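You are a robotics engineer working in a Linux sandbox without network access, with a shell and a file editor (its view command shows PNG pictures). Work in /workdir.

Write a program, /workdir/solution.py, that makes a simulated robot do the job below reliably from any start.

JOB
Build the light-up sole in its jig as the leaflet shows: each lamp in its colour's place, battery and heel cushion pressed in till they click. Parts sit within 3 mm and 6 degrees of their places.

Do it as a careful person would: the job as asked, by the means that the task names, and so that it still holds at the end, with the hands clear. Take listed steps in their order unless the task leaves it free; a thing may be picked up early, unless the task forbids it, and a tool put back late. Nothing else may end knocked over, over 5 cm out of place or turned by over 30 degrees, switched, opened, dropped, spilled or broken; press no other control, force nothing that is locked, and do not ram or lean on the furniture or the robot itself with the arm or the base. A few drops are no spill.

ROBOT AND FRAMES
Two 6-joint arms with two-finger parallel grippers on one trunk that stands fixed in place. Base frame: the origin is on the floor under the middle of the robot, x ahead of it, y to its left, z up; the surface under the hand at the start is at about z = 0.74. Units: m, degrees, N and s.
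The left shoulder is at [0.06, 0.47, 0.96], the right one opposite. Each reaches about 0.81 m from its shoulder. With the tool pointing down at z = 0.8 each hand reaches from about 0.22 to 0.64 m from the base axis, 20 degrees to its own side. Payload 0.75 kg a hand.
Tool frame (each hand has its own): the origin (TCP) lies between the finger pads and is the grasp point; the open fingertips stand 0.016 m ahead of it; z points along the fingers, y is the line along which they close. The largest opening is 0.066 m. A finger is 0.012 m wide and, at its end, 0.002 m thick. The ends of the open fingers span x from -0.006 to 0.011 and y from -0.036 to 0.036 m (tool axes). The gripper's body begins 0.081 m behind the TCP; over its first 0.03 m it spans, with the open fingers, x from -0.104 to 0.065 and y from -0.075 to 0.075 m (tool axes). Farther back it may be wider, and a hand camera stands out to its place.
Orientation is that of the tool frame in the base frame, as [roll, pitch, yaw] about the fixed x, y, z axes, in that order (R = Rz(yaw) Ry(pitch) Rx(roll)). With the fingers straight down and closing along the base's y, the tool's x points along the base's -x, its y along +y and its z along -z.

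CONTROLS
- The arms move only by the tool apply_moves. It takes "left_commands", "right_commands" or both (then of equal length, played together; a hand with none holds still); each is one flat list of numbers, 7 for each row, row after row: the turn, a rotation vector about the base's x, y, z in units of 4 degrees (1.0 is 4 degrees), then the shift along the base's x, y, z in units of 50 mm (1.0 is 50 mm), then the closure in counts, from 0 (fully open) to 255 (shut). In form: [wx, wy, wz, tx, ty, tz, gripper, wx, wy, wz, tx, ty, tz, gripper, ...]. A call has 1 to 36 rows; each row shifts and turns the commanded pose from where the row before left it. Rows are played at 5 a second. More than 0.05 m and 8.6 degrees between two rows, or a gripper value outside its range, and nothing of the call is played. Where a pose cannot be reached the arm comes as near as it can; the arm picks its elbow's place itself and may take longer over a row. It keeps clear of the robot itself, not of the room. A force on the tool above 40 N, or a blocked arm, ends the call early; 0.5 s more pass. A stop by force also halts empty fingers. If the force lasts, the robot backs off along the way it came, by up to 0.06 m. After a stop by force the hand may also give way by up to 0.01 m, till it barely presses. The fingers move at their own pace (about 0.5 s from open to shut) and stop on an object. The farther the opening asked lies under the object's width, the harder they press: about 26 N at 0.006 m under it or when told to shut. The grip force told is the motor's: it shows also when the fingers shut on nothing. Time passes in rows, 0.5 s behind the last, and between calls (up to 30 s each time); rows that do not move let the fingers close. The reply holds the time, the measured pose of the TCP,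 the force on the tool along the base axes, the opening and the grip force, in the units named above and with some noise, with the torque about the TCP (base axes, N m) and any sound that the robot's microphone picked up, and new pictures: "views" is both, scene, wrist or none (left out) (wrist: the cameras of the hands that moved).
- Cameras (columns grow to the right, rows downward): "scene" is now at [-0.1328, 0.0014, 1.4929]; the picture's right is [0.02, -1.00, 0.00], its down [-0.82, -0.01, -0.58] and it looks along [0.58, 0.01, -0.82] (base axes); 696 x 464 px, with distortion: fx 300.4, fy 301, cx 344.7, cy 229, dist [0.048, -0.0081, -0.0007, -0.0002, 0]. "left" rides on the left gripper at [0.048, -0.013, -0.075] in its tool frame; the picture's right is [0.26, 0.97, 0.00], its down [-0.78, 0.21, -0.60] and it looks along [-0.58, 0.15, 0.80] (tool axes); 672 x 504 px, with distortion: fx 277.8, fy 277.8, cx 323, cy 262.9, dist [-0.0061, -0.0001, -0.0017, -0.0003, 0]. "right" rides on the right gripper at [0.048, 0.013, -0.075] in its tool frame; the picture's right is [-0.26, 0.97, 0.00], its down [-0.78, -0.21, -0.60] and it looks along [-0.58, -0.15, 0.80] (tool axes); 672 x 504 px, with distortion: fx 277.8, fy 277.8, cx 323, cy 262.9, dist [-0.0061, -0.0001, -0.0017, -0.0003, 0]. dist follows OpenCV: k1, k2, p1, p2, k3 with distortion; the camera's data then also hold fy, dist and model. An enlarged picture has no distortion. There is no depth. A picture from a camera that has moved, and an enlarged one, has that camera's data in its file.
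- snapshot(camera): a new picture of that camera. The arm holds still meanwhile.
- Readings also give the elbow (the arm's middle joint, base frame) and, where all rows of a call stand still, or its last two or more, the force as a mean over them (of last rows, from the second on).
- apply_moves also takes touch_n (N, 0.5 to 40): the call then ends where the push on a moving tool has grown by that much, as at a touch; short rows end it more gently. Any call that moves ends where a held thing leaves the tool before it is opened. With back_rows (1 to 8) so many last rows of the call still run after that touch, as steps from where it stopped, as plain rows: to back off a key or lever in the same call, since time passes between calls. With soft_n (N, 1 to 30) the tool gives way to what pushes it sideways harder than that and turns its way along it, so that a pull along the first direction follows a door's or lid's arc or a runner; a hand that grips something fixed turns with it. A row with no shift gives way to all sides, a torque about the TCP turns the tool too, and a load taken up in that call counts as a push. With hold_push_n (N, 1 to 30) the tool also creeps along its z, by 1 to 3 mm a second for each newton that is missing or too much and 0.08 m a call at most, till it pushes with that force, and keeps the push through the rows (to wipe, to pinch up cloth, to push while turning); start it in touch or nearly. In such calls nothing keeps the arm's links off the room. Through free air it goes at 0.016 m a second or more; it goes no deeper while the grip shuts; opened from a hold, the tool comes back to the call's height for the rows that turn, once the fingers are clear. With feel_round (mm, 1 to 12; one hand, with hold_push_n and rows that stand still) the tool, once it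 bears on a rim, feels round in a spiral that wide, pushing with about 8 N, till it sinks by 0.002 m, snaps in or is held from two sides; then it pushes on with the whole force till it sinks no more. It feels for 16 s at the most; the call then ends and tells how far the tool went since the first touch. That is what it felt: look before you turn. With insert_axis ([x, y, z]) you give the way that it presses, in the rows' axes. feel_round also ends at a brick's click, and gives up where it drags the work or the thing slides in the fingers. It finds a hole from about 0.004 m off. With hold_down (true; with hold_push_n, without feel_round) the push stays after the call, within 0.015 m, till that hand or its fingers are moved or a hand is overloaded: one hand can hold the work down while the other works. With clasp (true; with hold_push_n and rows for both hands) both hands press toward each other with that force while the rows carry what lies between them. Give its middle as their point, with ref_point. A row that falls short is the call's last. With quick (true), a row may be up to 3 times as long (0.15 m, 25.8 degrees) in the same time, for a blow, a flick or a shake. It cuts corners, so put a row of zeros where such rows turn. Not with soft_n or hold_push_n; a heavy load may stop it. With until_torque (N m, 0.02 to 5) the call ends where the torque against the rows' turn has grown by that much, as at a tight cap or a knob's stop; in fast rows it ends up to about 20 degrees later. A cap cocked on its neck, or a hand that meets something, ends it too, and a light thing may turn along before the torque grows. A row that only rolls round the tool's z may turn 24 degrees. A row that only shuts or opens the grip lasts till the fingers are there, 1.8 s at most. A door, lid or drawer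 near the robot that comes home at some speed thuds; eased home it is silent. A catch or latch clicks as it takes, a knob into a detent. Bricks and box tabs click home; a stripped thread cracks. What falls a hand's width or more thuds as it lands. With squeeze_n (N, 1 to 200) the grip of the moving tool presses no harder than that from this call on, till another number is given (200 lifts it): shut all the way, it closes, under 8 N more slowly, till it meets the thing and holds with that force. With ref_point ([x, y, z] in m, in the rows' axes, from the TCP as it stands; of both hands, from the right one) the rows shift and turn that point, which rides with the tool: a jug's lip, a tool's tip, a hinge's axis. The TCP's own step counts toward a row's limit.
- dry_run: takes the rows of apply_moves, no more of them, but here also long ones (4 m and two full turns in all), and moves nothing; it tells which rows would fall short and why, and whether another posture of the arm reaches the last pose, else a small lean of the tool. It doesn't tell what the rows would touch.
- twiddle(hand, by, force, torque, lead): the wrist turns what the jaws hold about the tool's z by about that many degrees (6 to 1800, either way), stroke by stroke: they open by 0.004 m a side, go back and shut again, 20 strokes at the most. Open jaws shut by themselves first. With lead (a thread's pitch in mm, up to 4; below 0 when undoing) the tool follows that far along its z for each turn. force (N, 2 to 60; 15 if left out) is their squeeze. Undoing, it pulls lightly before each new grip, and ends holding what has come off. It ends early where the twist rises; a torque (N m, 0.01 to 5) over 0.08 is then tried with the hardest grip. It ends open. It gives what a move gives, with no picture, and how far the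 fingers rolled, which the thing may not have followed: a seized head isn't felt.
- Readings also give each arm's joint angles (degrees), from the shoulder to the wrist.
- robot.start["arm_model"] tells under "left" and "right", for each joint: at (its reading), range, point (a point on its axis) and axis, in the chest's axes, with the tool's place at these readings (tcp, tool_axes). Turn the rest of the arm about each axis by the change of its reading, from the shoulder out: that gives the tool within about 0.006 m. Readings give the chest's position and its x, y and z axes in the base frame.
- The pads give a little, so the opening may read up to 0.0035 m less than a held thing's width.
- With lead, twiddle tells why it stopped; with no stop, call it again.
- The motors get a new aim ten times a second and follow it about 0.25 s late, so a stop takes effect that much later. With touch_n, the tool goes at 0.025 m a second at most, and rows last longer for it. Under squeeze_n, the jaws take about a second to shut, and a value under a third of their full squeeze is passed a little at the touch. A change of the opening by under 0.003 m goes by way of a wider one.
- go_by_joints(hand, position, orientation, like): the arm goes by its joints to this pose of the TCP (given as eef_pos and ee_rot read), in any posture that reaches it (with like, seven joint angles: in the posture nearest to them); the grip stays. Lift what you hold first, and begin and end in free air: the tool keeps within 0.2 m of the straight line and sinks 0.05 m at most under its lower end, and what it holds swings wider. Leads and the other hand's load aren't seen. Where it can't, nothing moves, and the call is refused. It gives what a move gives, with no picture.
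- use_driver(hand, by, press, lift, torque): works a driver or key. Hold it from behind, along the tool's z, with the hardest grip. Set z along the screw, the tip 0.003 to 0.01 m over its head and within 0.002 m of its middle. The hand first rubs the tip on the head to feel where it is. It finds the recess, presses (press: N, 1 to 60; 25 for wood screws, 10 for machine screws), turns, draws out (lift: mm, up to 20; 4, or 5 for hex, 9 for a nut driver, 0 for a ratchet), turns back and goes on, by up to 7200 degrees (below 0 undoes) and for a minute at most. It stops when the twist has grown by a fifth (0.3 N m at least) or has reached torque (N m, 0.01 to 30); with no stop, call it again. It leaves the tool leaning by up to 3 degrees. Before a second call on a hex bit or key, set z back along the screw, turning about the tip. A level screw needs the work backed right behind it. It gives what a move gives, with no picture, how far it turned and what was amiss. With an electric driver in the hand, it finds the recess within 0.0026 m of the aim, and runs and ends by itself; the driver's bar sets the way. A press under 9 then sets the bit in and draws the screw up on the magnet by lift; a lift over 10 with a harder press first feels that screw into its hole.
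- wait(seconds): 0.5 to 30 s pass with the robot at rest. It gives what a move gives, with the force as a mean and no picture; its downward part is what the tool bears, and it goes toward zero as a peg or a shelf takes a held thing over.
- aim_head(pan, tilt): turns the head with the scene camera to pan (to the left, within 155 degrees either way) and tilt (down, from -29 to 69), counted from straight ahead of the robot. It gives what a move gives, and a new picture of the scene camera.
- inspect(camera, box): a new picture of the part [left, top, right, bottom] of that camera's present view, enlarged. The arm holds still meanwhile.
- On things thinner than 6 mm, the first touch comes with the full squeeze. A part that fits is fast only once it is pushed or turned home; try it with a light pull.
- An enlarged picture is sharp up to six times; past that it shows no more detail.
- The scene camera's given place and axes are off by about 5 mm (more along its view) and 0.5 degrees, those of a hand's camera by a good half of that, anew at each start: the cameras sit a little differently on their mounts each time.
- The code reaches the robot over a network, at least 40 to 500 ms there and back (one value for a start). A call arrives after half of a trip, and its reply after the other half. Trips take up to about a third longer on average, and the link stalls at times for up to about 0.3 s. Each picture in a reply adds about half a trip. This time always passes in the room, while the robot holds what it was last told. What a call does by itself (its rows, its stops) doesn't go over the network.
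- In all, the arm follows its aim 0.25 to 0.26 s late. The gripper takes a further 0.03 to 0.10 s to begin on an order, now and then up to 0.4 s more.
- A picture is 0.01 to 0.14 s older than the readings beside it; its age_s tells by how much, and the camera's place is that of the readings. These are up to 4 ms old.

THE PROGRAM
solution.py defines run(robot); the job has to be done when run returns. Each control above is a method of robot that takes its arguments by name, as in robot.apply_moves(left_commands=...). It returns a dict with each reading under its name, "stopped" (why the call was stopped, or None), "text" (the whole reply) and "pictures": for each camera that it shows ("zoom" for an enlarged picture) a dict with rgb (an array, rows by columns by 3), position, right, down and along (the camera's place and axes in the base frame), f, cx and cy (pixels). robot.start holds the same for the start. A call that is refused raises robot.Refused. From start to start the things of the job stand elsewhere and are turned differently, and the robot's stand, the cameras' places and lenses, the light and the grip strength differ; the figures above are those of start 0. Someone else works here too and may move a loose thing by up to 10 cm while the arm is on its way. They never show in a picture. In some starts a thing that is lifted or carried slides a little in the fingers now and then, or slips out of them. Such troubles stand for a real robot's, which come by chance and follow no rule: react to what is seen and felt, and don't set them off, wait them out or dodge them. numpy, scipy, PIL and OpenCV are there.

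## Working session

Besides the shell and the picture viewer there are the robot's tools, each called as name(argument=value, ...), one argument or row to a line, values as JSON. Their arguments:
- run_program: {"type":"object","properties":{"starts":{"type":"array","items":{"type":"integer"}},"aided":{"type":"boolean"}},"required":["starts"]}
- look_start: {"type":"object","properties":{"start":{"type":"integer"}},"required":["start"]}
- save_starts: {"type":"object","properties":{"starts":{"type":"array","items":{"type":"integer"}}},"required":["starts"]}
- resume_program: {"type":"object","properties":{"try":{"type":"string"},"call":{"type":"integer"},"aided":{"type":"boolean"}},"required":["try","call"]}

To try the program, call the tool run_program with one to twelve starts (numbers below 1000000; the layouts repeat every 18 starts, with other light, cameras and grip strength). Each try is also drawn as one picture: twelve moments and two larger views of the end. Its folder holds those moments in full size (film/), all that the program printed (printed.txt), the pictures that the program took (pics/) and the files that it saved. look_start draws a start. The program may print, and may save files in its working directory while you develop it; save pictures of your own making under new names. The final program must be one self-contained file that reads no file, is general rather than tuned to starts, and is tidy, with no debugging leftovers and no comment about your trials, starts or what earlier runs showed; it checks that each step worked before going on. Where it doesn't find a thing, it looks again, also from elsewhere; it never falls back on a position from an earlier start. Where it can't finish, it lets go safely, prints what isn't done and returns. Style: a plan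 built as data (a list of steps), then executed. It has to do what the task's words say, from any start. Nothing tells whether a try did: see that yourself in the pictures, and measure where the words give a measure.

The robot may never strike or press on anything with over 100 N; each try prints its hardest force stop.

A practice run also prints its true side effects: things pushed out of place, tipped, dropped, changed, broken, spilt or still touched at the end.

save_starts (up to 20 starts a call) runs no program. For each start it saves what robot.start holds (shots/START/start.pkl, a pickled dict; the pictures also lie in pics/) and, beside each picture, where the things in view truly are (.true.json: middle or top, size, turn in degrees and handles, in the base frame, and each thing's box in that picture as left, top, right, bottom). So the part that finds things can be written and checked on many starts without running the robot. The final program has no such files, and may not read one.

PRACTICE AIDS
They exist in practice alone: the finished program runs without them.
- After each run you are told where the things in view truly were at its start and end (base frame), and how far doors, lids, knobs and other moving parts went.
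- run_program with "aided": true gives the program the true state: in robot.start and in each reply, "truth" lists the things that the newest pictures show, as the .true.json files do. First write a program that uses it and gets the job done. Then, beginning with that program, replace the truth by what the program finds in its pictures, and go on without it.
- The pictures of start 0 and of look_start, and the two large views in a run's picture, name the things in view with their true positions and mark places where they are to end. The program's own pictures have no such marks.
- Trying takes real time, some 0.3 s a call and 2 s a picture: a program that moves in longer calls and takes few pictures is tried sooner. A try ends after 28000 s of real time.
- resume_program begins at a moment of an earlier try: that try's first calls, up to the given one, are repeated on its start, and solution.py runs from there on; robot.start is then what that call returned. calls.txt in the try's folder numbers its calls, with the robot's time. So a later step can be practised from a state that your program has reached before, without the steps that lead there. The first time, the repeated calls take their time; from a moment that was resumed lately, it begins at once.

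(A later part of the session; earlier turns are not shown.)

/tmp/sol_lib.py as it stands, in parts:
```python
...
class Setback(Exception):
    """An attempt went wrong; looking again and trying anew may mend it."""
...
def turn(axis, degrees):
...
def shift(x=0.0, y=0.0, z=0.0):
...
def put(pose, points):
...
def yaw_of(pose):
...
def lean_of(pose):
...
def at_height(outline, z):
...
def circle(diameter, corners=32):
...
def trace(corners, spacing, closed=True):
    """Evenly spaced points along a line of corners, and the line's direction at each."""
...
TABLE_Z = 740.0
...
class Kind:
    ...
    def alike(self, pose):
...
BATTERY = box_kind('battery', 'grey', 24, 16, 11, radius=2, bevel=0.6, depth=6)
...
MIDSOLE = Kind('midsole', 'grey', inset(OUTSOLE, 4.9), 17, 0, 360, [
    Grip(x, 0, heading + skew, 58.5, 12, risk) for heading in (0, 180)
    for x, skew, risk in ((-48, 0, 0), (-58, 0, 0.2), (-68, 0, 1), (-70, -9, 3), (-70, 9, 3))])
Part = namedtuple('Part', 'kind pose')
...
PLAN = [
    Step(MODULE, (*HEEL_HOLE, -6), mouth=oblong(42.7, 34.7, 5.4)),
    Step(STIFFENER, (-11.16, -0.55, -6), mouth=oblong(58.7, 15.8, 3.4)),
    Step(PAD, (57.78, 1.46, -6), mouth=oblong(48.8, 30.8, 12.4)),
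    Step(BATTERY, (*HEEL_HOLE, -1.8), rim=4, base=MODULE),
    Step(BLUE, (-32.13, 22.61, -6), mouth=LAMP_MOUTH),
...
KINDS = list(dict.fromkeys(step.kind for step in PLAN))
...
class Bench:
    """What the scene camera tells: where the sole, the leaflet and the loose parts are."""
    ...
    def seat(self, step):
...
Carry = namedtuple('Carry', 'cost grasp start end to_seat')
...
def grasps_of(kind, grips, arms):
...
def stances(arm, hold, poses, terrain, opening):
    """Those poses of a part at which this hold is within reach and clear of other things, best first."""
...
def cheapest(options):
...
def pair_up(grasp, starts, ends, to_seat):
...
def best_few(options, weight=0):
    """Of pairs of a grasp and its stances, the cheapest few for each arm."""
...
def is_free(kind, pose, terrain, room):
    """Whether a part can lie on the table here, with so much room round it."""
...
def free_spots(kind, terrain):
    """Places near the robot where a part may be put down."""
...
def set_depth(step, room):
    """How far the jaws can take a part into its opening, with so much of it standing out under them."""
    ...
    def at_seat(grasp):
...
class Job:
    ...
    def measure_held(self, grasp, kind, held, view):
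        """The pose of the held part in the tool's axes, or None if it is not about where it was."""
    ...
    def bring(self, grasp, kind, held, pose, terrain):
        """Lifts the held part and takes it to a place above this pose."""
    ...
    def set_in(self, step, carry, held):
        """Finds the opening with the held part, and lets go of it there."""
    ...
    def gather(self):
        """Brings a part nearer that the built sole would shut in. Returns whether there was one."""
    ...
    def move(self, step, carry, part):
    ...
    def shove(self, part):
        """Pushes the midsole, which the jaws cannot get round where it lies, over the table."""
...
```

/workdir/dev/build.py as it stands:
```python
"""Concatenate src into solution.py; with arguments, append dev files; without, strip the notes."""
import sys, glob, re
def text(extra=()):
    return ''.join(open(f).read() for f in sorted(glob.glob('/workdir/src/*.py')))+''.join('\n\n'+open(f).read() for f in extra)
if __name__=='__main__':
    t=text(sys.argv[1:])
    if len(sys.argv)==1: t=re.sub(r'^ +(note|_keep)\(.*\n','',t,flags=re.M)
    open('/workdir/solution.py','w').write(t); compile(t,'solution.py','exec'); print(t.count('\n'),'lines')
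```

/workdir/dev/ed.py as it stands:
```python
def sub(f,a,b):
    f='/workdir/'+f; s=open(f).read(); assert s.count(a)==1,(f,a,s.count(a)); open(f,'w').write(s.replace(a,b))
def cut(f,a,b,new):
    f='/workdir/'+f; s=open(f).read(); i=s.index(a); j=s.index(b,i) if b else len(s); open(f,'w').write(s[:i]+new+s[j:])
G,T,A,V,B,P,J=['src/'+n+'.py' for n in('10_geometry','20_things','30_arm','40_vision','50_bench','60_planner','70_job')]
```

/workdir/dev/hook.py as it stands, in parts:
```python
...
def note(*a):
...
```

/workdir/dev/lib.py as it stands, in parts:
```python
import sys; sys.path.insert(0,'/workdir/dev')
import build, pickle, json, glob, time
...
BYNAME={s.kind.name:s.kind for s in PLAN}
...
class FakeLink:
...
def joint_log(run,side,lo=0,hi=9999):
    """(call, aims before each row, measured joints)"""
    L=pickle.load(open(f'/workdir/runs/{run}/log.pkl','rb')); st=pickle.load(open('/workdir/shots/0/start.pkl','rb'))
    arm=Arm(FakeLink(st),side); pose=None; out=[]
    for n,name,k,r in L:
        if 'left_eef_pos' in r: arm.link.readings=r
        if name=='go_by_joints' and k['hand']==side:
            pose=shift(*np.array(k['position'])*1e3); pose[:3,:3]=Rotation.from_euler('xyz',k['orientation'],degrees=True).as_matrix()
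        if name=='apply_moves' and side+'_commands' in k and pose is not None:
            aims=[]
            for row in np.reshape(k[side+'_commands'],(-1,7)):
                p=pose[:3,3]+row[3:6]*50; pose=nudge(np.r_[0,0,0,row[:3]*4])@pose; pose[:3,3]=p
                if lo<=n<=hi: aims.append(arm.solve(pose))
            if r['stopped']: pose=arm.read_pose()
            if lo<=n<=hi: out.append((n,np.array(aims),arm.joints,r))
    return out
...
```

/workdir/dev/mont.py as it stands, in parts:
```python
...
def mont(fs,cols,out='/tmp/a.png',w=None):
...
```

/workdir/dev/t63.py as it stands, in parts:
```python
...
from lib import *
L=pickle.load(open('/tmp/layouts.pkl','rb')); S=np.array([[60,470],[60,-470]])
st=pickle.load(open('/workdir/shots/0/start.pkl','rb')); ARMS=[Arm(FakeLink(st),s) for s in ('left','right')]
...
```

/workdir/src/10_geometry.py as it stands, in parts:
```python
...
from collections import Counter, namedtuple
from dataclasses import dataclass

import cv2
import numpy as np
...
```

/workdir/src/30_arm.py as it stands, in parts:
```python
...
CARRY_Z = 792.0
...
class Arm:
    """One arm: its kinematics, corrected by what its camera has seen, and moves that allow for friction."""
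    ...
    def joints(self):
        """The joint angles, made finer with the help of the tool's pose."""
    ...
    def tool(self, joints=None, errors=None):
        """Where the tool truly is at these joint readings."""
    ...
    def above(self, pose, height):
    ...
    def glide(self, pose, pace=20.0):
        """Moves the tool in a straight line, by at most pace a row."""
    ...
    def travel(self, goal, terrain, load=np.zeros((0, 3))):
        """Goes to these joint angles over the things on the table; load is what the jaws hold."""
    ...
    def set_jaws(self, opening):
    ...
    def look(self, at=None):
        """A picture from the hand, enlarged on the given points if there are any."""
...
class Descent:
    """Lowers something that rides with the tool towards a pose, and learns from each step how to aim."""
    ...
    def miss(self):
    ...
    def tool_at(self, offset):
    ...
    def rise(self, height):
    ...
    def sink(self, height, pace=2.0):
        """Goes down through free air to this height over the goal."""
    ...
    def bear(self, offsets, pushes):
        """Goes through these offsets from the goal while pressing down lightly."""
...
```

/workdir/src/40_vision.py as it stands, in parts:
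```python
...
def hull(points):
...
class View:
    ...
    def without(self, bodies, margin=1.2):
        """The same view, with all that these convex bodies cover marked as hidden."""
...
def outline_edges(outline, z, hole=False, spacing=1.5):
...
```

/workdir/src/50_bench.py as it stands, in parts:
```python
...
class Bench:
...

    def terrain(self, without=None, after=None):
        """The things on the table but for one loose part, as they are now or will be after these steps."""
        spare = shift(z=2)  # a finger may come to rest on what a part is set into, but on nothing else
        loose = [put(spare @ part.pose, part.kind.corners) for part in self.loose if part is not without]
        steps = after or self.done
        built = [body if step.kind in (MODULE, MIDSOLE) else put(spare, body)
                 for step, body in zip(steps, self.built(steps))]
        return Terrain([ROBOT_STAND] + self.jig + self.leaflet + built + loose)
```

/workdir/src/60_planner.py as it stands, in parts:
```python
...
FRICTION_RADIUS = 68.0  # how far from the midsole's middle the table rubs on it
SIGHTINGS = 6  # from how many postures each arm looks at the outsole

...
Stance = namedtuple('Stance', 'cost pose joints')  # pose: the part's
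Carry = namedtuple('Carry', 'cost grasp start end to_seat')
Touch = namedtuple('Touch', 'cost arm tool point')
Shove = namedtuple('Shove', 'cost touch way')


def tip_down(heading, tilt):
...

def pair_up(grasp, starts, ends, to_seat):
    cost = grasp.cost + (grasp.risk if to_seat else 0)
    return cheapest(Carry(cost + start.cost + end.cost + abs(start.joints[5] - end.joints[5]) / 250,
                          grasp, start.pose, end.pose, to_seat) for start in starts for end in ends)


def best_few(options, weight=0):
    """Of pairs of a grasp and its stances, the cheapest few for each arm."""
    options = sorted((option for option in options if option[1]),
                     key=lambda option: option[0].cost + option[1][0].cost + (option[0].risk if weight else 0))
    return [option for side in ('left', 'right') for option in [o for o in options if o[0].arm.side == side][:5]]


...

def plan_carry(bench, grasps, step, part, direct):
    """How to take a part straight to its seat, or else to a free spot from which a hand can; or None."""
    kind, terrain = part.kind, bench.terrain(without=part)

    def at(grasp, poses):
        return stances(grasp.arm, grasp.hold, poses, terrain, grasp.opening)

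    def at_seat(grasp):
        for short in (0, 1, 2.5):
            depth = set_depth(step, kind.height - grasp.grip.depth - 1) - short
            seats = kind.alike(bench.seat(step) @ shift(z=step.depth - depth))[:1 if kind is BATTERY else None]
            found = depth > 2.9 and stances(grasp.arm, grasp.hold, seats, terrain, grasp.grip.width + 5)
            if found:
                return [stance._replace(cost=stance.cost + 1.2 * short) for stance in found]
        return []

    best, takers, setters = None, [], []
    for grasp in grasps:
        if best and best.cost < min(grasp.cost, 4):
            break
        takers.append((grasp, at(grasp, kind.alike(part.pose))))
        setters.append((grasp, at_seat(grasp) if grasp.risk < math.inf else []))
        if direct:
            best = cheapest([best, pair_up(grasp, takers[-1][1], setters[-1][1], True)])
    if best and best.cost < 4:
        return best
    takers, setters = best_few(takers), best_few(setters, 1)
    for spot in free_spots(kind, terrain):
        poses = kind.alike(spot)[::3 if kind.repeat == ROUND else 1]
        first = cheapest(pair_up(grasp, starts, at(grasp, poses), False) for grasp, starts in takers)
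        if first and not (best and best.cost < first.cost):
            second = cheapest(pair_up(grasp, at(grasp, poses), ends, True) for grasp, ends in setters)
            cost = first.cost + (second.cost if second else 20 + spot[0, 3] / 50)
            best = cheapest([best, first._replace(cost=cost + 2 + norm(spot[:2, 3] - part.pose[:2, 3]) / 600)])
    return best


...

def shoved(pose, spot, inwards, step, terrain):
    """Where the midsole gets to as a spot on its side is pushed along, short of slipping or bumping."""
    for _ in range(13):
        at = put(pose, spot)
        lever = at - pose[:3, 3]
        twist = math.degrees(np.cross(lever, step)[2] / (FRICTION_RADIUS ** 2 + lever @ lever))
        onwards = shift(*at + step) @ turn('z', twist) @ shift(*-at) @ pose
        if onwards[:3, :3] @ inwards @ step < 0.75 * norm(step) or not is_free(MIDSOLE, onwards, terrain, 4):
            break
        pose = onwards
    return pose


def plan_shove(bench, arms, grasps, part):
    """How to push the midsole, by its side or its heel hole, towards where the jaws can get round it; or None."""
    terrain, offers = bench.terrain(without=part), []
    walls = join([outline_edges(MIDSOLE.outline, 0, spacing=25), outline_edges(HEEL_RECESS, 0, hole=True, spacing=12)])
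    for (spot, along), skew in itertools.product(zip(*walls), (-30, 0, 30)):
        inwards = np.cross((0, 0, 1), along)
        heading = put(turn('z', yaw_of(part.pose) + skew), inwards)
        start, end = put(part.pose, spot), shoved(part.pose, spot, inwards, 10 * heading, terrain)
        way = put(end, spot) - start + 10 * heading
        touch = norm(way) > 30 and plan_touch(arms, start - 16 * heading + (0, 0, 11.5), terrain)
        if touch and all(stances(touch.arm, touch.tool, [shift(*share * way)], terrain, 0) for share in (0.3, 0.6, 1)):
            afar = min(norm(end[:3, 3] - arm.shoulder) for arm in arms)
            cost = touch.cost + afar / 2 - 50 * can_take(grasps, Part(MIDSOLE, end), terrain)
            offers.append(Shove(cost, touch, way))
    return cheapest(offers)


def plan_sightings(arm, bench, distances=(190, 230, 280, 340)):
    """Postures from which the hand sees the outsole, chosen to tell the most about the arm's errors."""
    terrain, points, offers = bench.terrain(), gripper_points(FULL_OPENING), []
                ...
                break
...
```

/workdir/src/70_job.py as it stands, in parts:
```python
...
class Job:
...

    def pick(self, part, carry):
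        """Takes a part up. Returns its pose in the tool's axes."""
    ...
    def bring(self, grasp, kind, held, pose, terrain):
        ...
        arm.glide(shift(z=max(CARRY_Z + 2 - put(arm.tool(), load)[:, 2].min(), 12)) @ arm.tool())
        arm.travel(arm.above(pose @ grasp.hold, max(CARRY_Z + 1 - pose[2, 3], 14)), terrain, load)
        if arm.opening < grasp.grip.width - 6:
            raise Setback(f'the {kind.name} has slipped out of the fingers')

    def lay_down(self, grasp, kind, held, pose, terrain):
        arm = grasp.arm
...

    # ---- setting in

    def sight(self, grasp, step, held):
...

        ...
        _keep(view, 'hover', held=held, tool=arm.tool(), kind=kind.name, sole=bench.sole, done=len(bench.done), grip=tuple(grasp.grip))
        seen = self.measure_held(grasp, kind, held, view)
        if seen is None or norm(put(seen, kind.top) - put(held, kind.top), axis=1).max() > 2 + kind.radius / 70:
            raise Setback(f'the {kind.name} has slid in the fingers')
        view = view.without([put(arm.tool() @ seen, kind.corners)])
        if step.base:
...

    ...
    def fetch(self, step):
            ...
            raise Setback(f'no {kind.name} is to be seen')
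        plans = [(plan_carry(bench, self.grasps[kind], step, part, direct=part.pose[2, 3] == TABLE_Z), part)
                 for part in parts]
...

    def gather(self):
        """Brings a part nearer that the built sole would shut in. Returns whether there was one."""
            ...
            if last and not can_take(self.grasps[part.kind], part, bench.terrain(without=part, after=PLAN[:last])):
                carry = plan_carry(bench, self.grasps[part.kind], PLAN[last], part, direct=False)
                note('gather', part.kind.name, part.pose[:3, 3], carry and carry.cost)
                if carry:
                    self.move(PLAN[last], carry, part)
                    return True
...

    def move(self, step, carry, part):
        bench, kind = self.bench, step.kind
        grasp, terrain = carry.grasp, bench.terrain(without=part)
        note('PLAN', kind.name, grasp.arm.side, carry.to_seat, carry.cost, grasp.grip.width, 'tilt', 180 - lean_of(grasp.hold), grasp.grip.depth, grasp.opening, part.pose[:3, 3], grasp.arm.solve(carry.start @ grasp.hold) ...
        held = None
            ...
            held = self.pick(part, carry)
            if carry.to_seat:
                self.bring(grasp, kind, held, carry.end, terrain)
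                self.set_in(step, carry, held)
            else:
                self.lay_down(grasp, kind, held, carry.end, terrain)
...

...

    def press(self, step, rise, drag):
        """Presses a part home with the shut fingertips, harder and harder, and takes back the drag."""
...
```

```bash
cd /workdir/dev; rm -rf /tmp/src_v9; cp -r ../src /tmp/src_v9; python3 - <<'E'
from ed import *
import re
# terrain: leave out several parts
for f in (P,J):
    s=open('/workdir/'+f).read(); s=s.replace('terrain(without=part','terrain(without=[part]'); open('/workdir/'+f,'w').write(s)
sub(B,'''    def terrain(self, without=None, after=None):
        """The things on the table but for one loose part, as they are now or will be after these steps."""''','''    def terrain(self, without=(), after=None):
        """The things on the table but for some loose parts, as they are now or will be after these steps."""''')
sub(B,"""        loose = [put(spare @ part.pose, part.kind.corners) for part in self.loose if part is not without]
""","""        loose = [put(spare @ part.pose, part.kind.corners) for part in self.loose
                 if not any(part is other for other in without)]
""")
sub(P,"Carry = namedtuple('Carry', 'cost grasp start end to_seat')","Carry = namedtuple('Carry', 'cost grasp start end to_goal')")
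sub(P,"Shove = namedtuple('Shove', 'cost touch way')\n","Shove = namedtuple('Shove', 'cost touch way')\nStroke = namedtuple('Stroke', 'cost pose way')  # pose: the midsole's, as it begins to rake\n")
cut(P,"def pair_up(","def best_few(",'''def pair_up(grasp, starts, ends, to_goal):
    cost = grasp.cost + (grasp.risk if to_goal else 0)
    return cheapest(Carry(cost + start.cost + end.cost + abs(start.joints[5] - end.joints[5]) / 250,
                          grasp, start.pose, end.pose, to_goal) for start in starts for end in ends)


''')
cut(P,"def plan_carry(","    best, takers, setters",'''def seat_stances(bench, step, grasp, terrain):
    """The stances in which a grasp sets a part into its opening, as deep as there is room for."""
    kind = step.kind
    for short in (0, 1, 2.5):
        depth = set_depth(step, kind.height - grasp.grip.depth - 1) - short
        seats = kind.alike(bench.seat(step) @ shift(z=step.depth - depth))[:1 if kind is BATTERY else None]
        found = depth > 2.9 and stances(grasp.arm, grasp.hold, seats, terrain, grasp.grip.width + 5)
        if found:
            return [stance._replace(cost=stance.cost + 1.2 * short) for stance in found]
    return []


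def stroke_stances(strokes, grasp, terrain):
    """The stances from which a grasp on the midsole can make one of these strokes."""
    def at(pose):
        return stances(grasp.arm, grasp.hold, [pose], terrain, grasp.grip.width)

    return [first._replace(cost=stroke.cost + first.cost + last.cost) for stroke in strokes
            for first in at(stroke.pose) for last in at(shift(*stroke.way) @ stroke.pose)]


def plan_carry(bench, grasps, part, at_goal, direct=True):
    """How to take a part straight to a goal, or else to a free spot from which a hand can; or None.

    at_goal(grasp, terrain) gives the stances at the goal.
    """
    kind, terrain = part.kind, bench.terrain(without=[part])

    def at(grasp, poses):
        return stances(grasp.arm, grasp.hold, poses, terrain, grasp.opening)

''')
sub(P,"""        setters.append((grasp, at_seat(grasp) if grasp.risk < math.inf else []))
        if direct:
""","""        setters.append((grasp, at_goal(grasp, terrain) if grasp.risk < math.inf else []))
        if direct and part.pose[2, 3] == TABLE_Z:
""")
sub(P,"""    for spot in free_spots(kind, terrain):
        poses""","""    for spot in free_spots(kind, terrain) if setters else []:
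        poses""")
sub(P,"""            afar = min(norm(end[:3, 3] - arm.shoulder) for arm in arms)
            cost = touch.cost + afar / 2 - 50""","""            cost = touch.cost + remoteness(end, arms) / 2 - 50""")
sub(P,"def shoved(",'''def remoteness(pose, arms):
    return min(norm(pose[:3, 3] - arm.shoulder) for arm in arms)


def shoved(''')
sub(P,"def plan_sightings(",'''def plan_strokes(bench, arms, part, midsole):
    """The ways in which the midsole's fore half, set down behind a part, can rake it towards an arm."""
    round_part, round_rake = bench.terrain(without=[part]), bench.terrain(without=[part, midsole])
    strokes = []
    for heading, length in itertools.product(range(0, 360, 15), (30, 55)):
        ahead = put(turn('z', heading), (1, 0, 0))
        path = [shift(*way * ahead) @ part.pose for way in np.linspace(10, length, 4)]
        gain = remoteness(part.pose, arms) - remoteness(path[-1], arms)
        if gain < 12 or not all(is_free(part.kind, pose, round_part, 4) for pose in path):
            continue
        cost = (55 - gain) / 8 + 3 * (not is_free(part.kind, path[-1], round_part, 18))
        behind = (part.kind.corners @ part.pose[:3, :3].T @ ahead).min() - RUN_UP
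        for spot, along in zip(*outline_edges(MIDSOLE.outline, 0, spacing=18)):
            yaw = heading + 90 - math.degrees(math.atan2(along[1], along[0]))
            pose = shift(*part.pose[:3, 3] + behind * ahead) @ turn('z', yaw) @ shift(*-spot)
            if spot[0] > 10 and all(is_free(MIDSOLE, shift(*way * ahead) @ pose, round_rake, 6)
                                    for way in np.linspace(0, RUN_UP + length, 5)):
                strokes.append(Stroke(cost + 2 * (spot[0] > 80), pose, (RUN_UP + length) * ahead))
    return strokes


def plan_sightings(''')
sub(P,"SIGHTINGS = 6 ","RUN_UP = 12.0  # how far behind a part the midsole is set down to rake it\nSIGHTINGS = 6 ")
sub(G,"from dataclasses import dataclass\n","from dataclasses import dataclass\nfrom functools import partial\n")

# ---- the job
sub(J,'''    def pick(self, part, carry):''','''    def check_held(self, grasp, kind, held, view):
        """The pose of the held part in the tool's axes, which has to be as it was."""
        seen = self.measure_held(grasp, kind, held, view)
        if seen is None or norm(put(seen, kind.top) - put(held, kind.top), axis=1).max() > 2 + kind.radius / 70:
            raise Setback(f'the {kind.name} has slid in the fingers')
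        return seen

    def pick(self, part, carry):''')
sub(J,'''        seen = self.measure_held(grasp, kind, held, view)
        if seen is None or norm(put(seen, kind.top) - put(held, kind.top), axis=1).max() > 2 + kind.radius / 70:
            raise Setback(f'the {kind.name} has slid in the fingers')
        view = view.without(''','''        seen = self.check_held(grasp, kind, held, view)
        view = view.without(''')
cut(J,"    def lay_down(","    # ---- setting in",'''    def touch_down(self, arm, held, pose):
        """Lowers the held part till it rests on the table. Returns the descent."""
        descent = Descent(arm, held, pose)
        descent.rise(12)
        descent.sink(4)
        descent.bear([(0, 0, z) for z in (2, 0, -1, -1)], (0, 0, 0.5, 1.5))
        return descent

    def lay_down(self, grasp, kind, held, pose, terrain):
        self.bring(grasp, kind, held, pose, terrain)
        self.touch_down(grasp.arm, held, pose)
        grasp.arm.set_jaws(grasp.opening)

''')
cut(J,"        plans = [(plan_carry(","    def gather(",'''        plans = [(plan_carry(bench, self.grasps[kind], part, partial(seat_stances, bench, step)), part)
                 for part in parts]
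        plans = [(carry, part) for carry, part in plans if carry]
        if plans:
            carry, part = min(plans, key=lambda plan: (plan[1].pose[2, 3] == TABLE_Z, plan[0].cost))
            self.move(part, carry, partial(self.set_in, step))
        elif kind is MIDSOLE:
            self.shove(parts[0])
        else:
            self.rake(parts[0])

''')
sub(J,"""                carry = plan_carry(bench, self.grasps[part.kind], PLAN[last], part, direct=False)
""","""                at_seat = partial(seat_stances, bench, PLAN[last])
                carry = plan_carry(bench, self.grasps[part.kind], part, at_seat, direct=False)
""")
sub(J,"self.move(PLAN[last], carry, part)","self.move(part, carry)")
sub(J,'''    def move(self, step, carry, part):
        bench, kind = self.bench, step.kind
        grasp, terrain = carry.grasp, bench.terrain(without=[part])
''','''    def move(self, part, carry, at_goal=None):
        """Takes a part to a free spot, or over its goal, where at_goal(carry, held) goes on with it."""
        kind, grasp, terrain = part.kind, carry.grasp, self.bench.terrain(without=[part])
''')
sub(J,"carry.to_seat, carry.cost","carry.to_goal, carry.cost")
sub(J,"""            if carry.to_seat:
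                self.bring(grasp, kind, held, carry.end, terrain)
                self.set_in(step, carry, held)
""","""            if carry.to_goal:
                self.bring(grasp, kind, held, carry.end, terrain)
                at_goal(carry, held)
""")
sub(J,'''    def press(self, step''','''    def rake(self, part):
        """Draws a part that no hand can reach nearer, with the midsole, and puts that back."""
        bench = self.bench
        midsole = next((other for other in bench.loose if other.kind is MIDSOLE), None)
        strokes = plan_strokes(bench, self.arms, part, midsole) if midsole else []
        carry = strokes and plan_carry(bench, self.grasps[MIDSOLE], midsole, partial(stroke_stances, strokes))
        if not carry:
            raise Setback(f'the {part.kind.name} lies where no hand can take it')

        def sweep(carry, held):
            arm, way = carry.grasp.arm, next(stroke.way for stroke in strokes if stroke.pose is carry.end)
            note('RAKE', part.kind.name, part.pose[:2, 3], carry.end[:2, 3], yaw_of(carry.end), way)
            held = self.check_held(carry.grasp, MIDSOLE, held, arm.look(put(arm.tool() @ held, MIDSOLE.top)))
            descent = self.touch_down(arm, held, carry.end)
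            for share in (1, 1 - RUN_UP / norm(way)):
                arm.glide(descent.tool_at(share * way), pace=5)
                note('    raked', descent.miss())
            self.lay_down(carry.grasp, MIDSOLE, held, carry.start, bench.terrain(without=[midsole]))

        self.move(midsole, carry, sweep)

    def press(self, step''')
E
python3 build.py hook.py x7.py; cat > t72.py <<'E'
"""Rake planning: put each early part just beyond reach in the known layouts, and see whether a plan exists."""
from lib import *
L=pickle.load(open('/tmp/layouts.pkl','rb')); S=np.array([[60,470],[60,-470]])
st=pickle.load(open('/workdir/shots/0/start.pkl','rb')); ARMS=[Arm(FakeLink(st),s) for s in ('left','right')]
GR={k:grasps_of(k,k.grips,ARMS) for k in KINDS}
def polygap(a,b):
    pa,_=trace(a,3.0); h=hull(b[:,:2]); return min(-cv2.pointPolygonTest(h,tuple(map(float,p[:2])),True) for p in pa)
def case(seed):
    rng=np.random.default_rng(seed)
    while True:
        li=rng.integers(18); d=L[li]; b=Bench.__new__(Bench); b.sole=b.home=d['sole']
        for k in ('jig','outsole','leaflet','span'): setattr(b,k,d[k])
        b.loose=[Part(BYNAME[n],p) for n,p in d['loose']]; i=rng.integers(10); b.done=PLAN[:i]
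        for s in b.done:
            c=min((p for p in b.loose if p.kind is s.kind),key=lambda p:remoteness(p.pose,ARMS)); b.loose=[p for p in b.loose if p is not c]
        c=min((p for p in b.loose if p.kind is PLAN[i].kind),key=lambda p:remoteness(p.pose,ARMS)); a=rng.uniform(0,6.28); r=rng.uniform(50,100)
        pose=shift(r*np.cos(a),r*np.sin(a))@c.pose; poly=put(pose,at_height(c.kind.outline,0))
        if not 742<norm(pose[:2,3]-S,axis=1).min()<790: continue
        rest=[p for p in b.loose if p is not c]
        if min(polygap(poly,j) for j in b.jig[:2]+b.leaflet)<10 or any(polygap(poly,put(q.pose,at_height(q.kind.outline,0)))<15 for q in rest): continue
        part=Part(c.kind,pose); b.loose=rest+[part]
        for a in ARMS: a.errors=rng.normal(0,1,15)*np.r_[.4,.3,.4,1,1,1.5,5,6,2,np.zeros(6)]
        return li,b,PLAN[i],part
def moved(b,part,pose):
    new=Part(part.kind,pose); b.loose=[p for p in b.loose if p is not part]+[new]; return new
if __name__=='__main__':
  for seed in range(int(sys.argv[1]),int(sys.argv[2])):
    t=time.time(); li,b,step,part=case(seed); log=[]; p0=part.pose[:2,3]
    for n in range(7):
        carry=plan_carry(b,GR[part.kind],part,partial(seat_stances,b,step))
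        if carry: log.append(('take',round(carry.cost))); break
        mid=next(p for p in b.loose if p.kind is MIDSOLE); strokes=plan_strokes(b,ARMS,part,mid)
        carry=strokes and plan_carry(b,GR[MIDSOLE],mid,partial(stroke_stances,strokes))
        if not carry: log.append(('FAIL',len(strokes))); break
        if not carry.to_goal: log.append(('relay',round(carry.cost))); moved(b,mid,carry.end); continue
        s=next(s for s in strokes if s.pose is carry.end); log.append(('rake',carry.grasp.arm.side,round(carry.cost),s.way[:2].round(),'spot',put(inv(s.pose),part.pose[:3,3])[:2].round()))
        part=moved(b,part,shift(*s.way*(1-RUN_UP/norm(s.way)))@part.pose)
    print(seed,li,part.kind.name,p0.round(),round(norm(p0-S,axis=1).min()),f'{time.time()-t:.0f}s',*log,flush=True)
E
export OMP_NUM_THREADS=1; (timeout 500 python3 t72.py 0 20 > /tmp/r0.txt 2>&1 &) ; timeout 500 python3 t72.py 20 40 > /tmp/r1.txt 2>&1; sleep 20; cat /tmp/r0.txt /tmp/r1.txt | sed 's/array//g' | cut -c1-200
```

```text
1836 lines
0 11 blue lamp [688. -31.] 766 0s ('FAIL', 0)
1 17 red lamp [661. -28.] 746 6s ('relay', 13) ('rake', 'right', 10, ([-33.,  58.]), 'spot', ([104.,  39.])) ('take', 9)
2 7 green lamp [ 775. -189.] 768 0s ('FAIL', 0)
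3 9 blue lamp [659.  -3.] 759 0s ('FAIL', 0)
4 16 red lamp [693.  -9.] 783 0s ('FAIL', 0)
5 7 green lamp [ 756. -201.] 746 1s ('take', 16)
6 13 green lamp [672. -46.] 744 1s ('take', 15)
7 9 blue lamp [701.  63.] 760 0s ('FAIL', 0)
8 17 red lamp [642.   3.] 746 1s ('FAIL', 2)
9 17 red lamp [676. -45.] 748 8s ('relay', 11) ('rake', 'right', 8, ([-58.,  33.]), 'spot', ([39., 57.])) ('take', 5)
10 9 blue lamp [674.  25.] 758 2s ('rake', 'right', 17, ([ 0., 42.]), 'spot', ([120.,  13.])) ('FAIL', 1)
11 8 red lamp [658.   7.] 756 0s ('FAIL', 0)
12 9 blue lamp [691.  64.] 750 0s ('FAIL', 0)
13 9 blue lamp [696.  34.] 771 1s ('FAIL', 0)
14 14 forefoot pad [709.  51.] 772 0s ('FAIL', 0)
15 13 green lamp [687. -70.] 744 1s ('take', 16)
16 9 blue lamp [700.  39.] 771 0s ('FAIL', 0)
17 13 green lamp [656.  -2.] 757 1s ('FAIL', 3)
18 16 red lamp [691. -65.] 750 1s ('FAIL', 10)
19 9 blue lamp [689.  39.] 762 1s ('FAIL', 0)
20 14 blue lamp [682.   1.] 779 2s ('rake', 'right', 14, ([ 0., 42.]), 'spot', ([120.,  13.])) ('FAIL', 0)
21 17 red lamp [697. -81.] 747 9s ('relay', 8) ('rake', 'right', 6, ([-58.,  33.]), 'spot', ([39., 57.])) ('take', 7)
22 16 red lamp [689.   2.] 784 5s ('relay', 16) ('rake', 'left', 14, ([ -0., -42.]), 'spot', ([120.,  -4.])) ('rake', 'left', 17, ([ -0., -42.]), 'spot', ([120.,  -4.])) ('FAIL', 4)
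23 9 blue lamp [670.   1.] 769 2s ('rake', 'right', 12, ([ 0., 42.]), 'spot', ([120.,  13.])) ('FAIL', 3)
24 11 blue lamp [ 725. -139.] 743 0s ('FAIL', 0)
25 4 forefoot pad [791. 339.] 743 1s ('take', 14)
26 14 blue lamp [720. -88.] 763 0s ('FAIL', 0)
27 8 red lamp [668.  33.] 749 0s ('FAIL', 0)
28 5 forefoot pad [791. 297.] 751 7s ('relay', 14) ('rake', 'left', 9, ([-34., -58.]), 'spot', ([ 25., -74.])) ('FAIL', 7)
29 4 forefoot pad [800. 300.] 759 8s ('relay', 9) ('rake', 'left', 6, ([-34., -58.]), 'spot', ([ 26., -68.])) ('take', 17)
30 16 red lamp [686. -62.] 747 1s ('FAIL', 10)
31 4 forefoot pad [774. 258.] 745 1s ('take', 14)
32 13 green lamp [687. -53.] 753 1s ('FAIL', 1)
33 17 red lamp [698. -82.] 746 10s ('relay', 8) ('rake', 'right', 5, ([-58.,  33.]), 'spot', ([39., 57.])) ('take', 5)
34 11 blue lamp [ 735. -147.] 749 0s ('FAIL', 0)
35 13 green lamp [679. -31.] 759 1s ('FAIL', 0)
36 9 blue lamp [671.  38.] 748 1s ('FAIL', 2)
37 14 forefoot pad [702.  78.] 752 0s ('FAIL', 0)
38 9 blue lamp [666.  -3.] 765 1s ('FAIL', 4)
39 14 blue lamp [ 711. -105.] 747 1s ('FAIL', 0)
```

```bash
cd /workdir/dev; cat > t73.py <<'E'
from t72 import *
def pic(b,part,extra=()):
    im=np.full((450,600,3),255,np.uint8); px=lambda p: np.round(np.c_[300-0.6*(np.atleast_2d(p)[:,1]),450-0.6*(np.atleast_2d(p)[:,0]-200)]).astype(np.int32)
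    for s in S: cv2.circle(im,tuple(map(int,px(s[None])[0])),int(742*.6),(200,200,255),1)
    for j in b.jig+b.leaflet: cv2.polylines(im,[px(hull(j[:,:2]))],True,(90,90,90))
    for p in b.loose: cv2.polylines(im,[px(put(p.pose,at_height(p.kind.outline,0)))],True,(255,0,0) if p is part else (0,140,0),2 if p is part else 1)
    for pts,c in extra: cv2.polylines(im,[px(pts)],True,c,1)
    return im
if __name__=='__main__':
    ims=[]
    for seed in map(int,sys.argv[1:]):
        li,b,step,part=case(seed); im=pic(b,part); cv2.putText(im,f'{seed} L{li}',(5,20),0,.6,(0,0,0)); ims.append(im)
    mont(ims,3)
E
python3 t73.py 0 2 3 7 8 11 14 18 24
```

```text
(no output)
```

View /tmp/a.png

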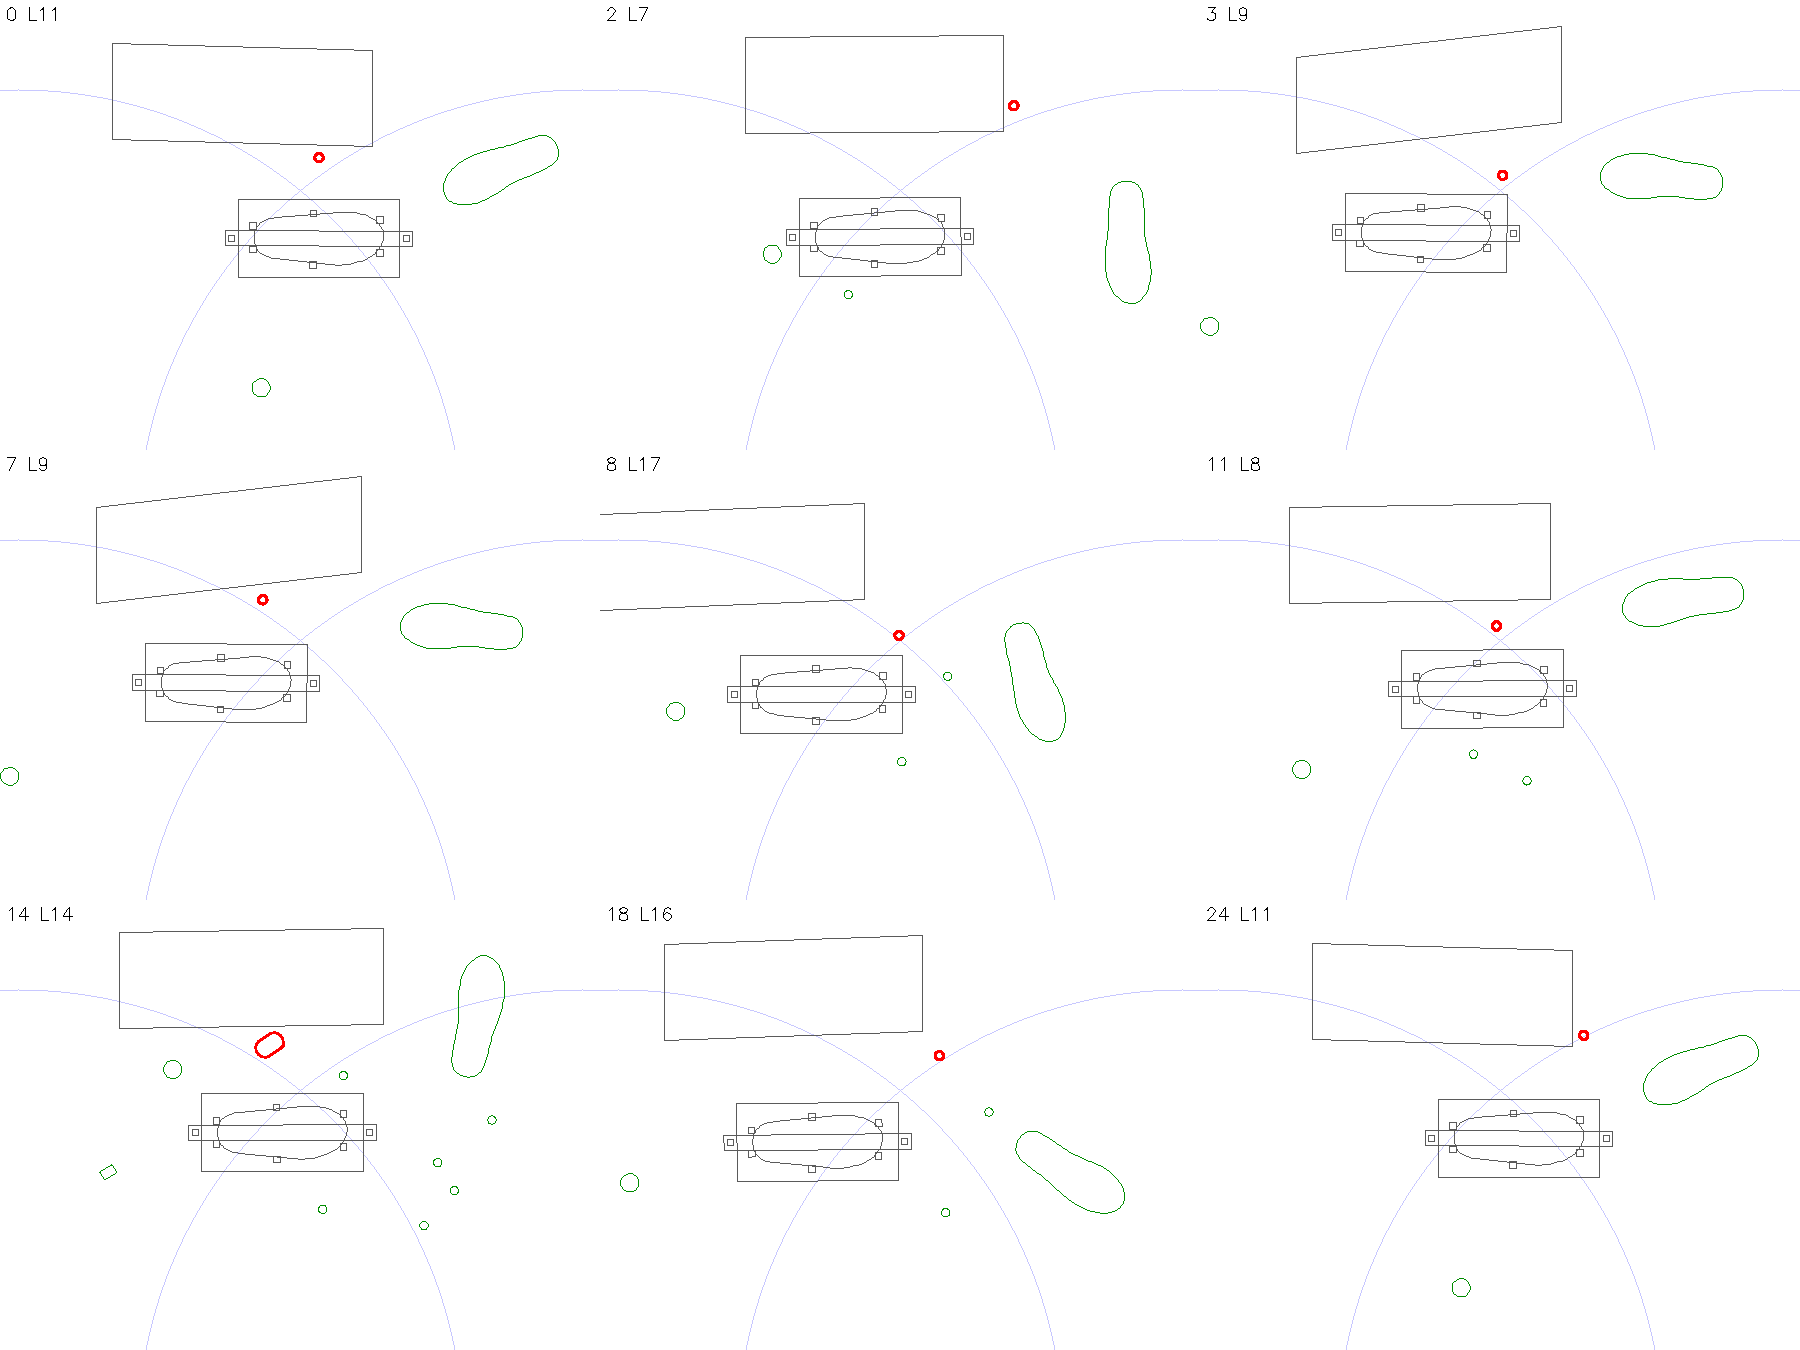

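```bash
cd /workdir/dev; python3 - <<'E'
from ed import *
cut(P,"def plan_strokes(","def plan_sightings(",'''def plan_strokes(bench, arms, part, midsole):
    """The ways in which the midsole, set down behind a part flat or on its toe, can rake it towards an arm."""
    round_part, round_rake = bench.terrain(without=[part]), bench.terrain(without=[part, midsole])
    toe, rakes, strokes = shift(x=MIDSOLE.outline[:, 0].max()), [], []
    for pitch, spacing in ((0, 25), (12, 9), (22, 9)):
        dipped = toe @ turn('y', pitch) @ inv(toe)
        for spot, along in zip(*outline_edges(MIDSOLE.outline, 0, spacing=spacing)):
            x, y, z = put(dipped, spot)
            if x > 10 and z < 7:  # with the spot at the origin, and facing along x
                rakes.append(turn('z', 90 - math.degrees(math.atan2(along[1], along[0]))) @ shift(-x, -y) @ dipped)
    for heading, length in itertools.product(range(0, 360, 15), (30, 50)):
        ahead = put(turn('z', heading), (1, 0, 0))
        path = [shift(*way * ahead) @ part.pose for way in np.linspace(10, length, 4)]
        gain = remoteness(part.pose, arms) - remoteness(path[-1], arms)
        if gain < 10 or not all(is_free(part.kind, pose, round_part, 4) for pose in path):
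            continue
        cost = (50 - gain) / 6 + 2 * (not is_free(part.kind, path[-1], round_part, 15))
        behind = (part.kind.corners @ part.pose[:3, :3].T @ ahead).min() - RUN_UP
        for rake in rakes:
            pose = shift(*part.pose[:3, 3] + behind * ahead) @ turn('z', heading) @ rake
            if all(is_free(MIDSOLE, shift(*way * ahead - (0, 0, 4)) @ pose, round_rake, 5)
                   for way in np.linspace(0, RUN_UP + length, 4)):
                strokes.append(Stroke(cost, pose, (RUN_UP + length) * ahead))
    return strokes


''')
sub(J,"""        arm.travel(arm.above(pose @ grasp.hold, max(CARRY_Z + 1 - pose[2, 3], 14)), terrain, load)
""","""        height = max(CARRY_Z + 1 - put(pose, kind.corners)[:, 2].min(), 14)
        arm.travel(arm.above(pose @ grasp.hold, height), terrain, load)
""")
sub(P,"RUN_UP = 12.0","RUN_UP = 14.0")
sub('dev/t72.py',"if min(polygap(poly,j) for j in b.jig[:2]+b.leaflet)<10","if min(polygap(poly,j) for j in b.jig[:2]+b.leaflet)<14")
sub('dev/t72.py',"s.way[:2].round(),'spot',put(inv(s.pose),part.pose[:3,3])[:2].round()))","*s.way[:2].round().astype(int).tolist(),'pitch',round(lean_of(s.pose))))")
E
export OMP_NUM_THREADS=1; (timeout 560 python3 t72.py 0 20 > /tmp/r0.txt 2>&1 &) ; timeout 560 python3 t72.py 20 40 > /tmp/r1.txt 2>&1; sleep 15; cat /tmp/r0.txt /tmp/r1.txt | sed "s/array//g; s/'//g" | cut -c1-200
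```

```text
0 11 blue lamp [688. -31.] 766 1s (FAIL, 0)
1 17 red lamp [661. -28.] 746 14s (relay, 8) (rake, left, 5, -17, -62, pitch, 22) (take, 4)
2 13 green lamp [651. -20.] 743 1s (take, 12)
3 9 blue lamp [659.  -3.] 759 4s (relay, 7) (rake, left, 3, -17, -62, pitch, 22) (take, 5)
4 16 red lamp [693.  -9.] 783 6s (relay, 9) (rake, right, 7, 0, 64, pitch, 12) (rake, right, 7, 0, 64, pitch, 12) (take, 9)
5 7 green lamp [ 756. -201.] 746 1s (take, 16)
6 13 green lamp [672. -46.] 744 1s (take, 15)
7 9 blue lamp [701.  63.] 760 0s (FAIL, 0)
8 17 red lamp [642.   3.] 746 4s (relay, 7) (rake, left, 3, -17, -62, pitch, 22) (take, 4)
9 17 red lamp [676. -45.] 748 15s (relay, 9) (rake, right, 6, -55, 32, pitch, 0) (take, 5)
10 9 blue lamp [674.  25.] 758 4s (rake, right, 6, -22, 38, pitch, 12) (take, 13)
11 8 red lamp [658.   7.] 756 1s (FAIL, 2)
12 9 blue lamp [691.  64.] 750 3s (rake, right, 9, 0, 64, pitch, 12) (take, 13)
13 9 blue lamp [696.  34.] 771 2s (rake, right, 7, 0, 44, pitch, 12) (FAIL, 0)
14 14 blue lamp [687. -26.] 768 9s (relay, 9) (rake, left, 6, -11, -43, pitch, 12) (rake, left, 9, 0, -44, pitch, 22) (take, 8)
15 13 green lamp [687. -70.] 744 1s (take, 16)
16 9 blue lamp [700.  39.] 771 1s (FAIL, 0)
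17 13 green lamp [656.  -2.] 757 5s (relay, 5) (rake, left, 3, -17, -62, pitch, 22) (take, 5)
18 16 red lamp [691. -65.] 750 5s (relay, 16) (rake, right, 14, 17, -62, pitch, 12) (take, 7)
19 9 blue lamp [689.  39.] 762 3s (rake, right, 4, -17, 62, pitch, 12) (take, 7)
20 14 blue lamp [682.   1.] 779 5s (rake, right, 5, -17, 62, pitch, 22) (take, 12)
21 17 red lamp [697. -81.] 747 18s (relay, 9) (rake, right, 6, -55, 32, pitch, 0) (take, 8)
22 16 red lamp [689.   2.] 784 8s (relay, 8) (rake, right, 6, 0, 64, pitch, 12) (rake, right, 8, 0, 64, pitch, 12) (take, 9)
23 9 blue lamp [670.   1.] 769 4s (rake, right, 5, -17, 62, pitch, 22) (take, 11)
24 9 blue lamp [690.  31.] 768 3s (rake, right, 5, -17, 62, pitch, 12) (take, 11)
25 4 forefoot pad [791. 339.] 743 1s (take, 14)
26 14 blue lamp [720. -88.] 763 1s (FAIL, 0)
27 8 red lamp [668.  33.] 749 0s (FAIL, 0)
28 5 forefoot pad [791. 297.] 751 14s (relay, 12) (rake, left, 7, -32, -55, pitch, 0) (take, 16)
29 4 forefoot pad [800. 300.] 759 18s (relay, 10) (rake, left, 7, -32, -55, pitch, 0) (take, 16)
30 16 red lamp [686. -62.] 747 7s (relay, 12) (rake, left, 9, 0, -64, pitch, 12) (take, 5)
31 4 forefoot pad [774. 258.] 745 1s (take, 14)
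32 13 green lamp [687. -53.] 753 8s (relay, 13) (rake, left, 10, 0, -44, pitch, 22) (rake, left, 10, 0, -64, pitch, 12) (take, 5)
33 17 red lamp [698. -82.] 746 15s (relay, 8) (rake, right, 6, -55, 32, pitch, 0) (take, 6)
34 11 blue lamp [ 735. -147.] 749 0s (FAIL, 0)
35 13 green lamp [679. -31.] 759 5s (relay, 10) (rake, left, 8, -11, -43, pitch, 12) (take, 8)
36 9 blue lamp [671.  38.] 748 3s (rake, right, 7, -17, 62, pitch, 22) (take, 6)
37 14 forefoot pad [702.  78.] 752 2s (rake, right, 12, 0, 44, pitch, 12) (take, 16)
38 9 blue lamp [666.  -3.] 765 3s (rake, right, 5, -17, 62, pitch, 22) (take, 10)
39 14 blue lamp [ 711. -105.] 747 0s (FAIL, 0)
```

```bash
cd /workdir/dev; python3 - <<'E'
from ed import *
sub(P,"((0, 25), (12, 9), (22, 9))","((0, 25), (12, 8), (22, 7), (32, 6))")
sub(P,"@ pose, round_rake, 5)","@ pose, round_rake, 3)")
E
export OMP_NUM_THREADS=1; (for s in 0 7 11 13 16; do python3 t72.py $s $((s+1)); done > /tmp/r0.txt 2>&1 &) ; for s in 26 27 34 39 18 32; do python3 t72.py $s $((s+1)); done > /tmp/r1.txt 2>&1; sleep 5; cat /tmp/r0.txt /tmp/r1.txt | sed "s/array//g; s/'//g" | cut -c1-200; python3 build.py hook.py x7.py
```

```text
0 11 blue lamp [688. -31.] 766 0s (FAIL, 0)
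7 9 blue lamp [701.  63.] 760 0s (FAIL, 0)
11 8 red lamp [658.   7.] 756 1s (FAIL, 26)
13 9 blue lamp [696.  34.] 771 3s (rake, right, 6, 0, 64, pitch, 12) (take, 17)
16 9 blue lamp [700.  39.] 771 0s (FAIL, 0)
26 14 blue lamp [720. -88.] 763 0s (FAIL, 0)
27 8 red lamp [668.  33.] 749 1s (FAIL, 1)
34 11 blue lamp [ 735. -147.] 749 0s (FAIL, 0)
39 14 blue lamp [ 711. -105.] 747 0s (FAIL, 0)
18 16 red lamp [691. -65.] 750 8s (relay, 13) (rake, left, 11, 0, -64, pitch, 12) (take, 5)
32 13 green lamp [687. -53.] 753 10s (relay, 13) (rake, left, 10, 0, -44, pitch, 22) (rake, left, 11, 0, -44, pitch, 12) (take, 7)
1842 lines
```

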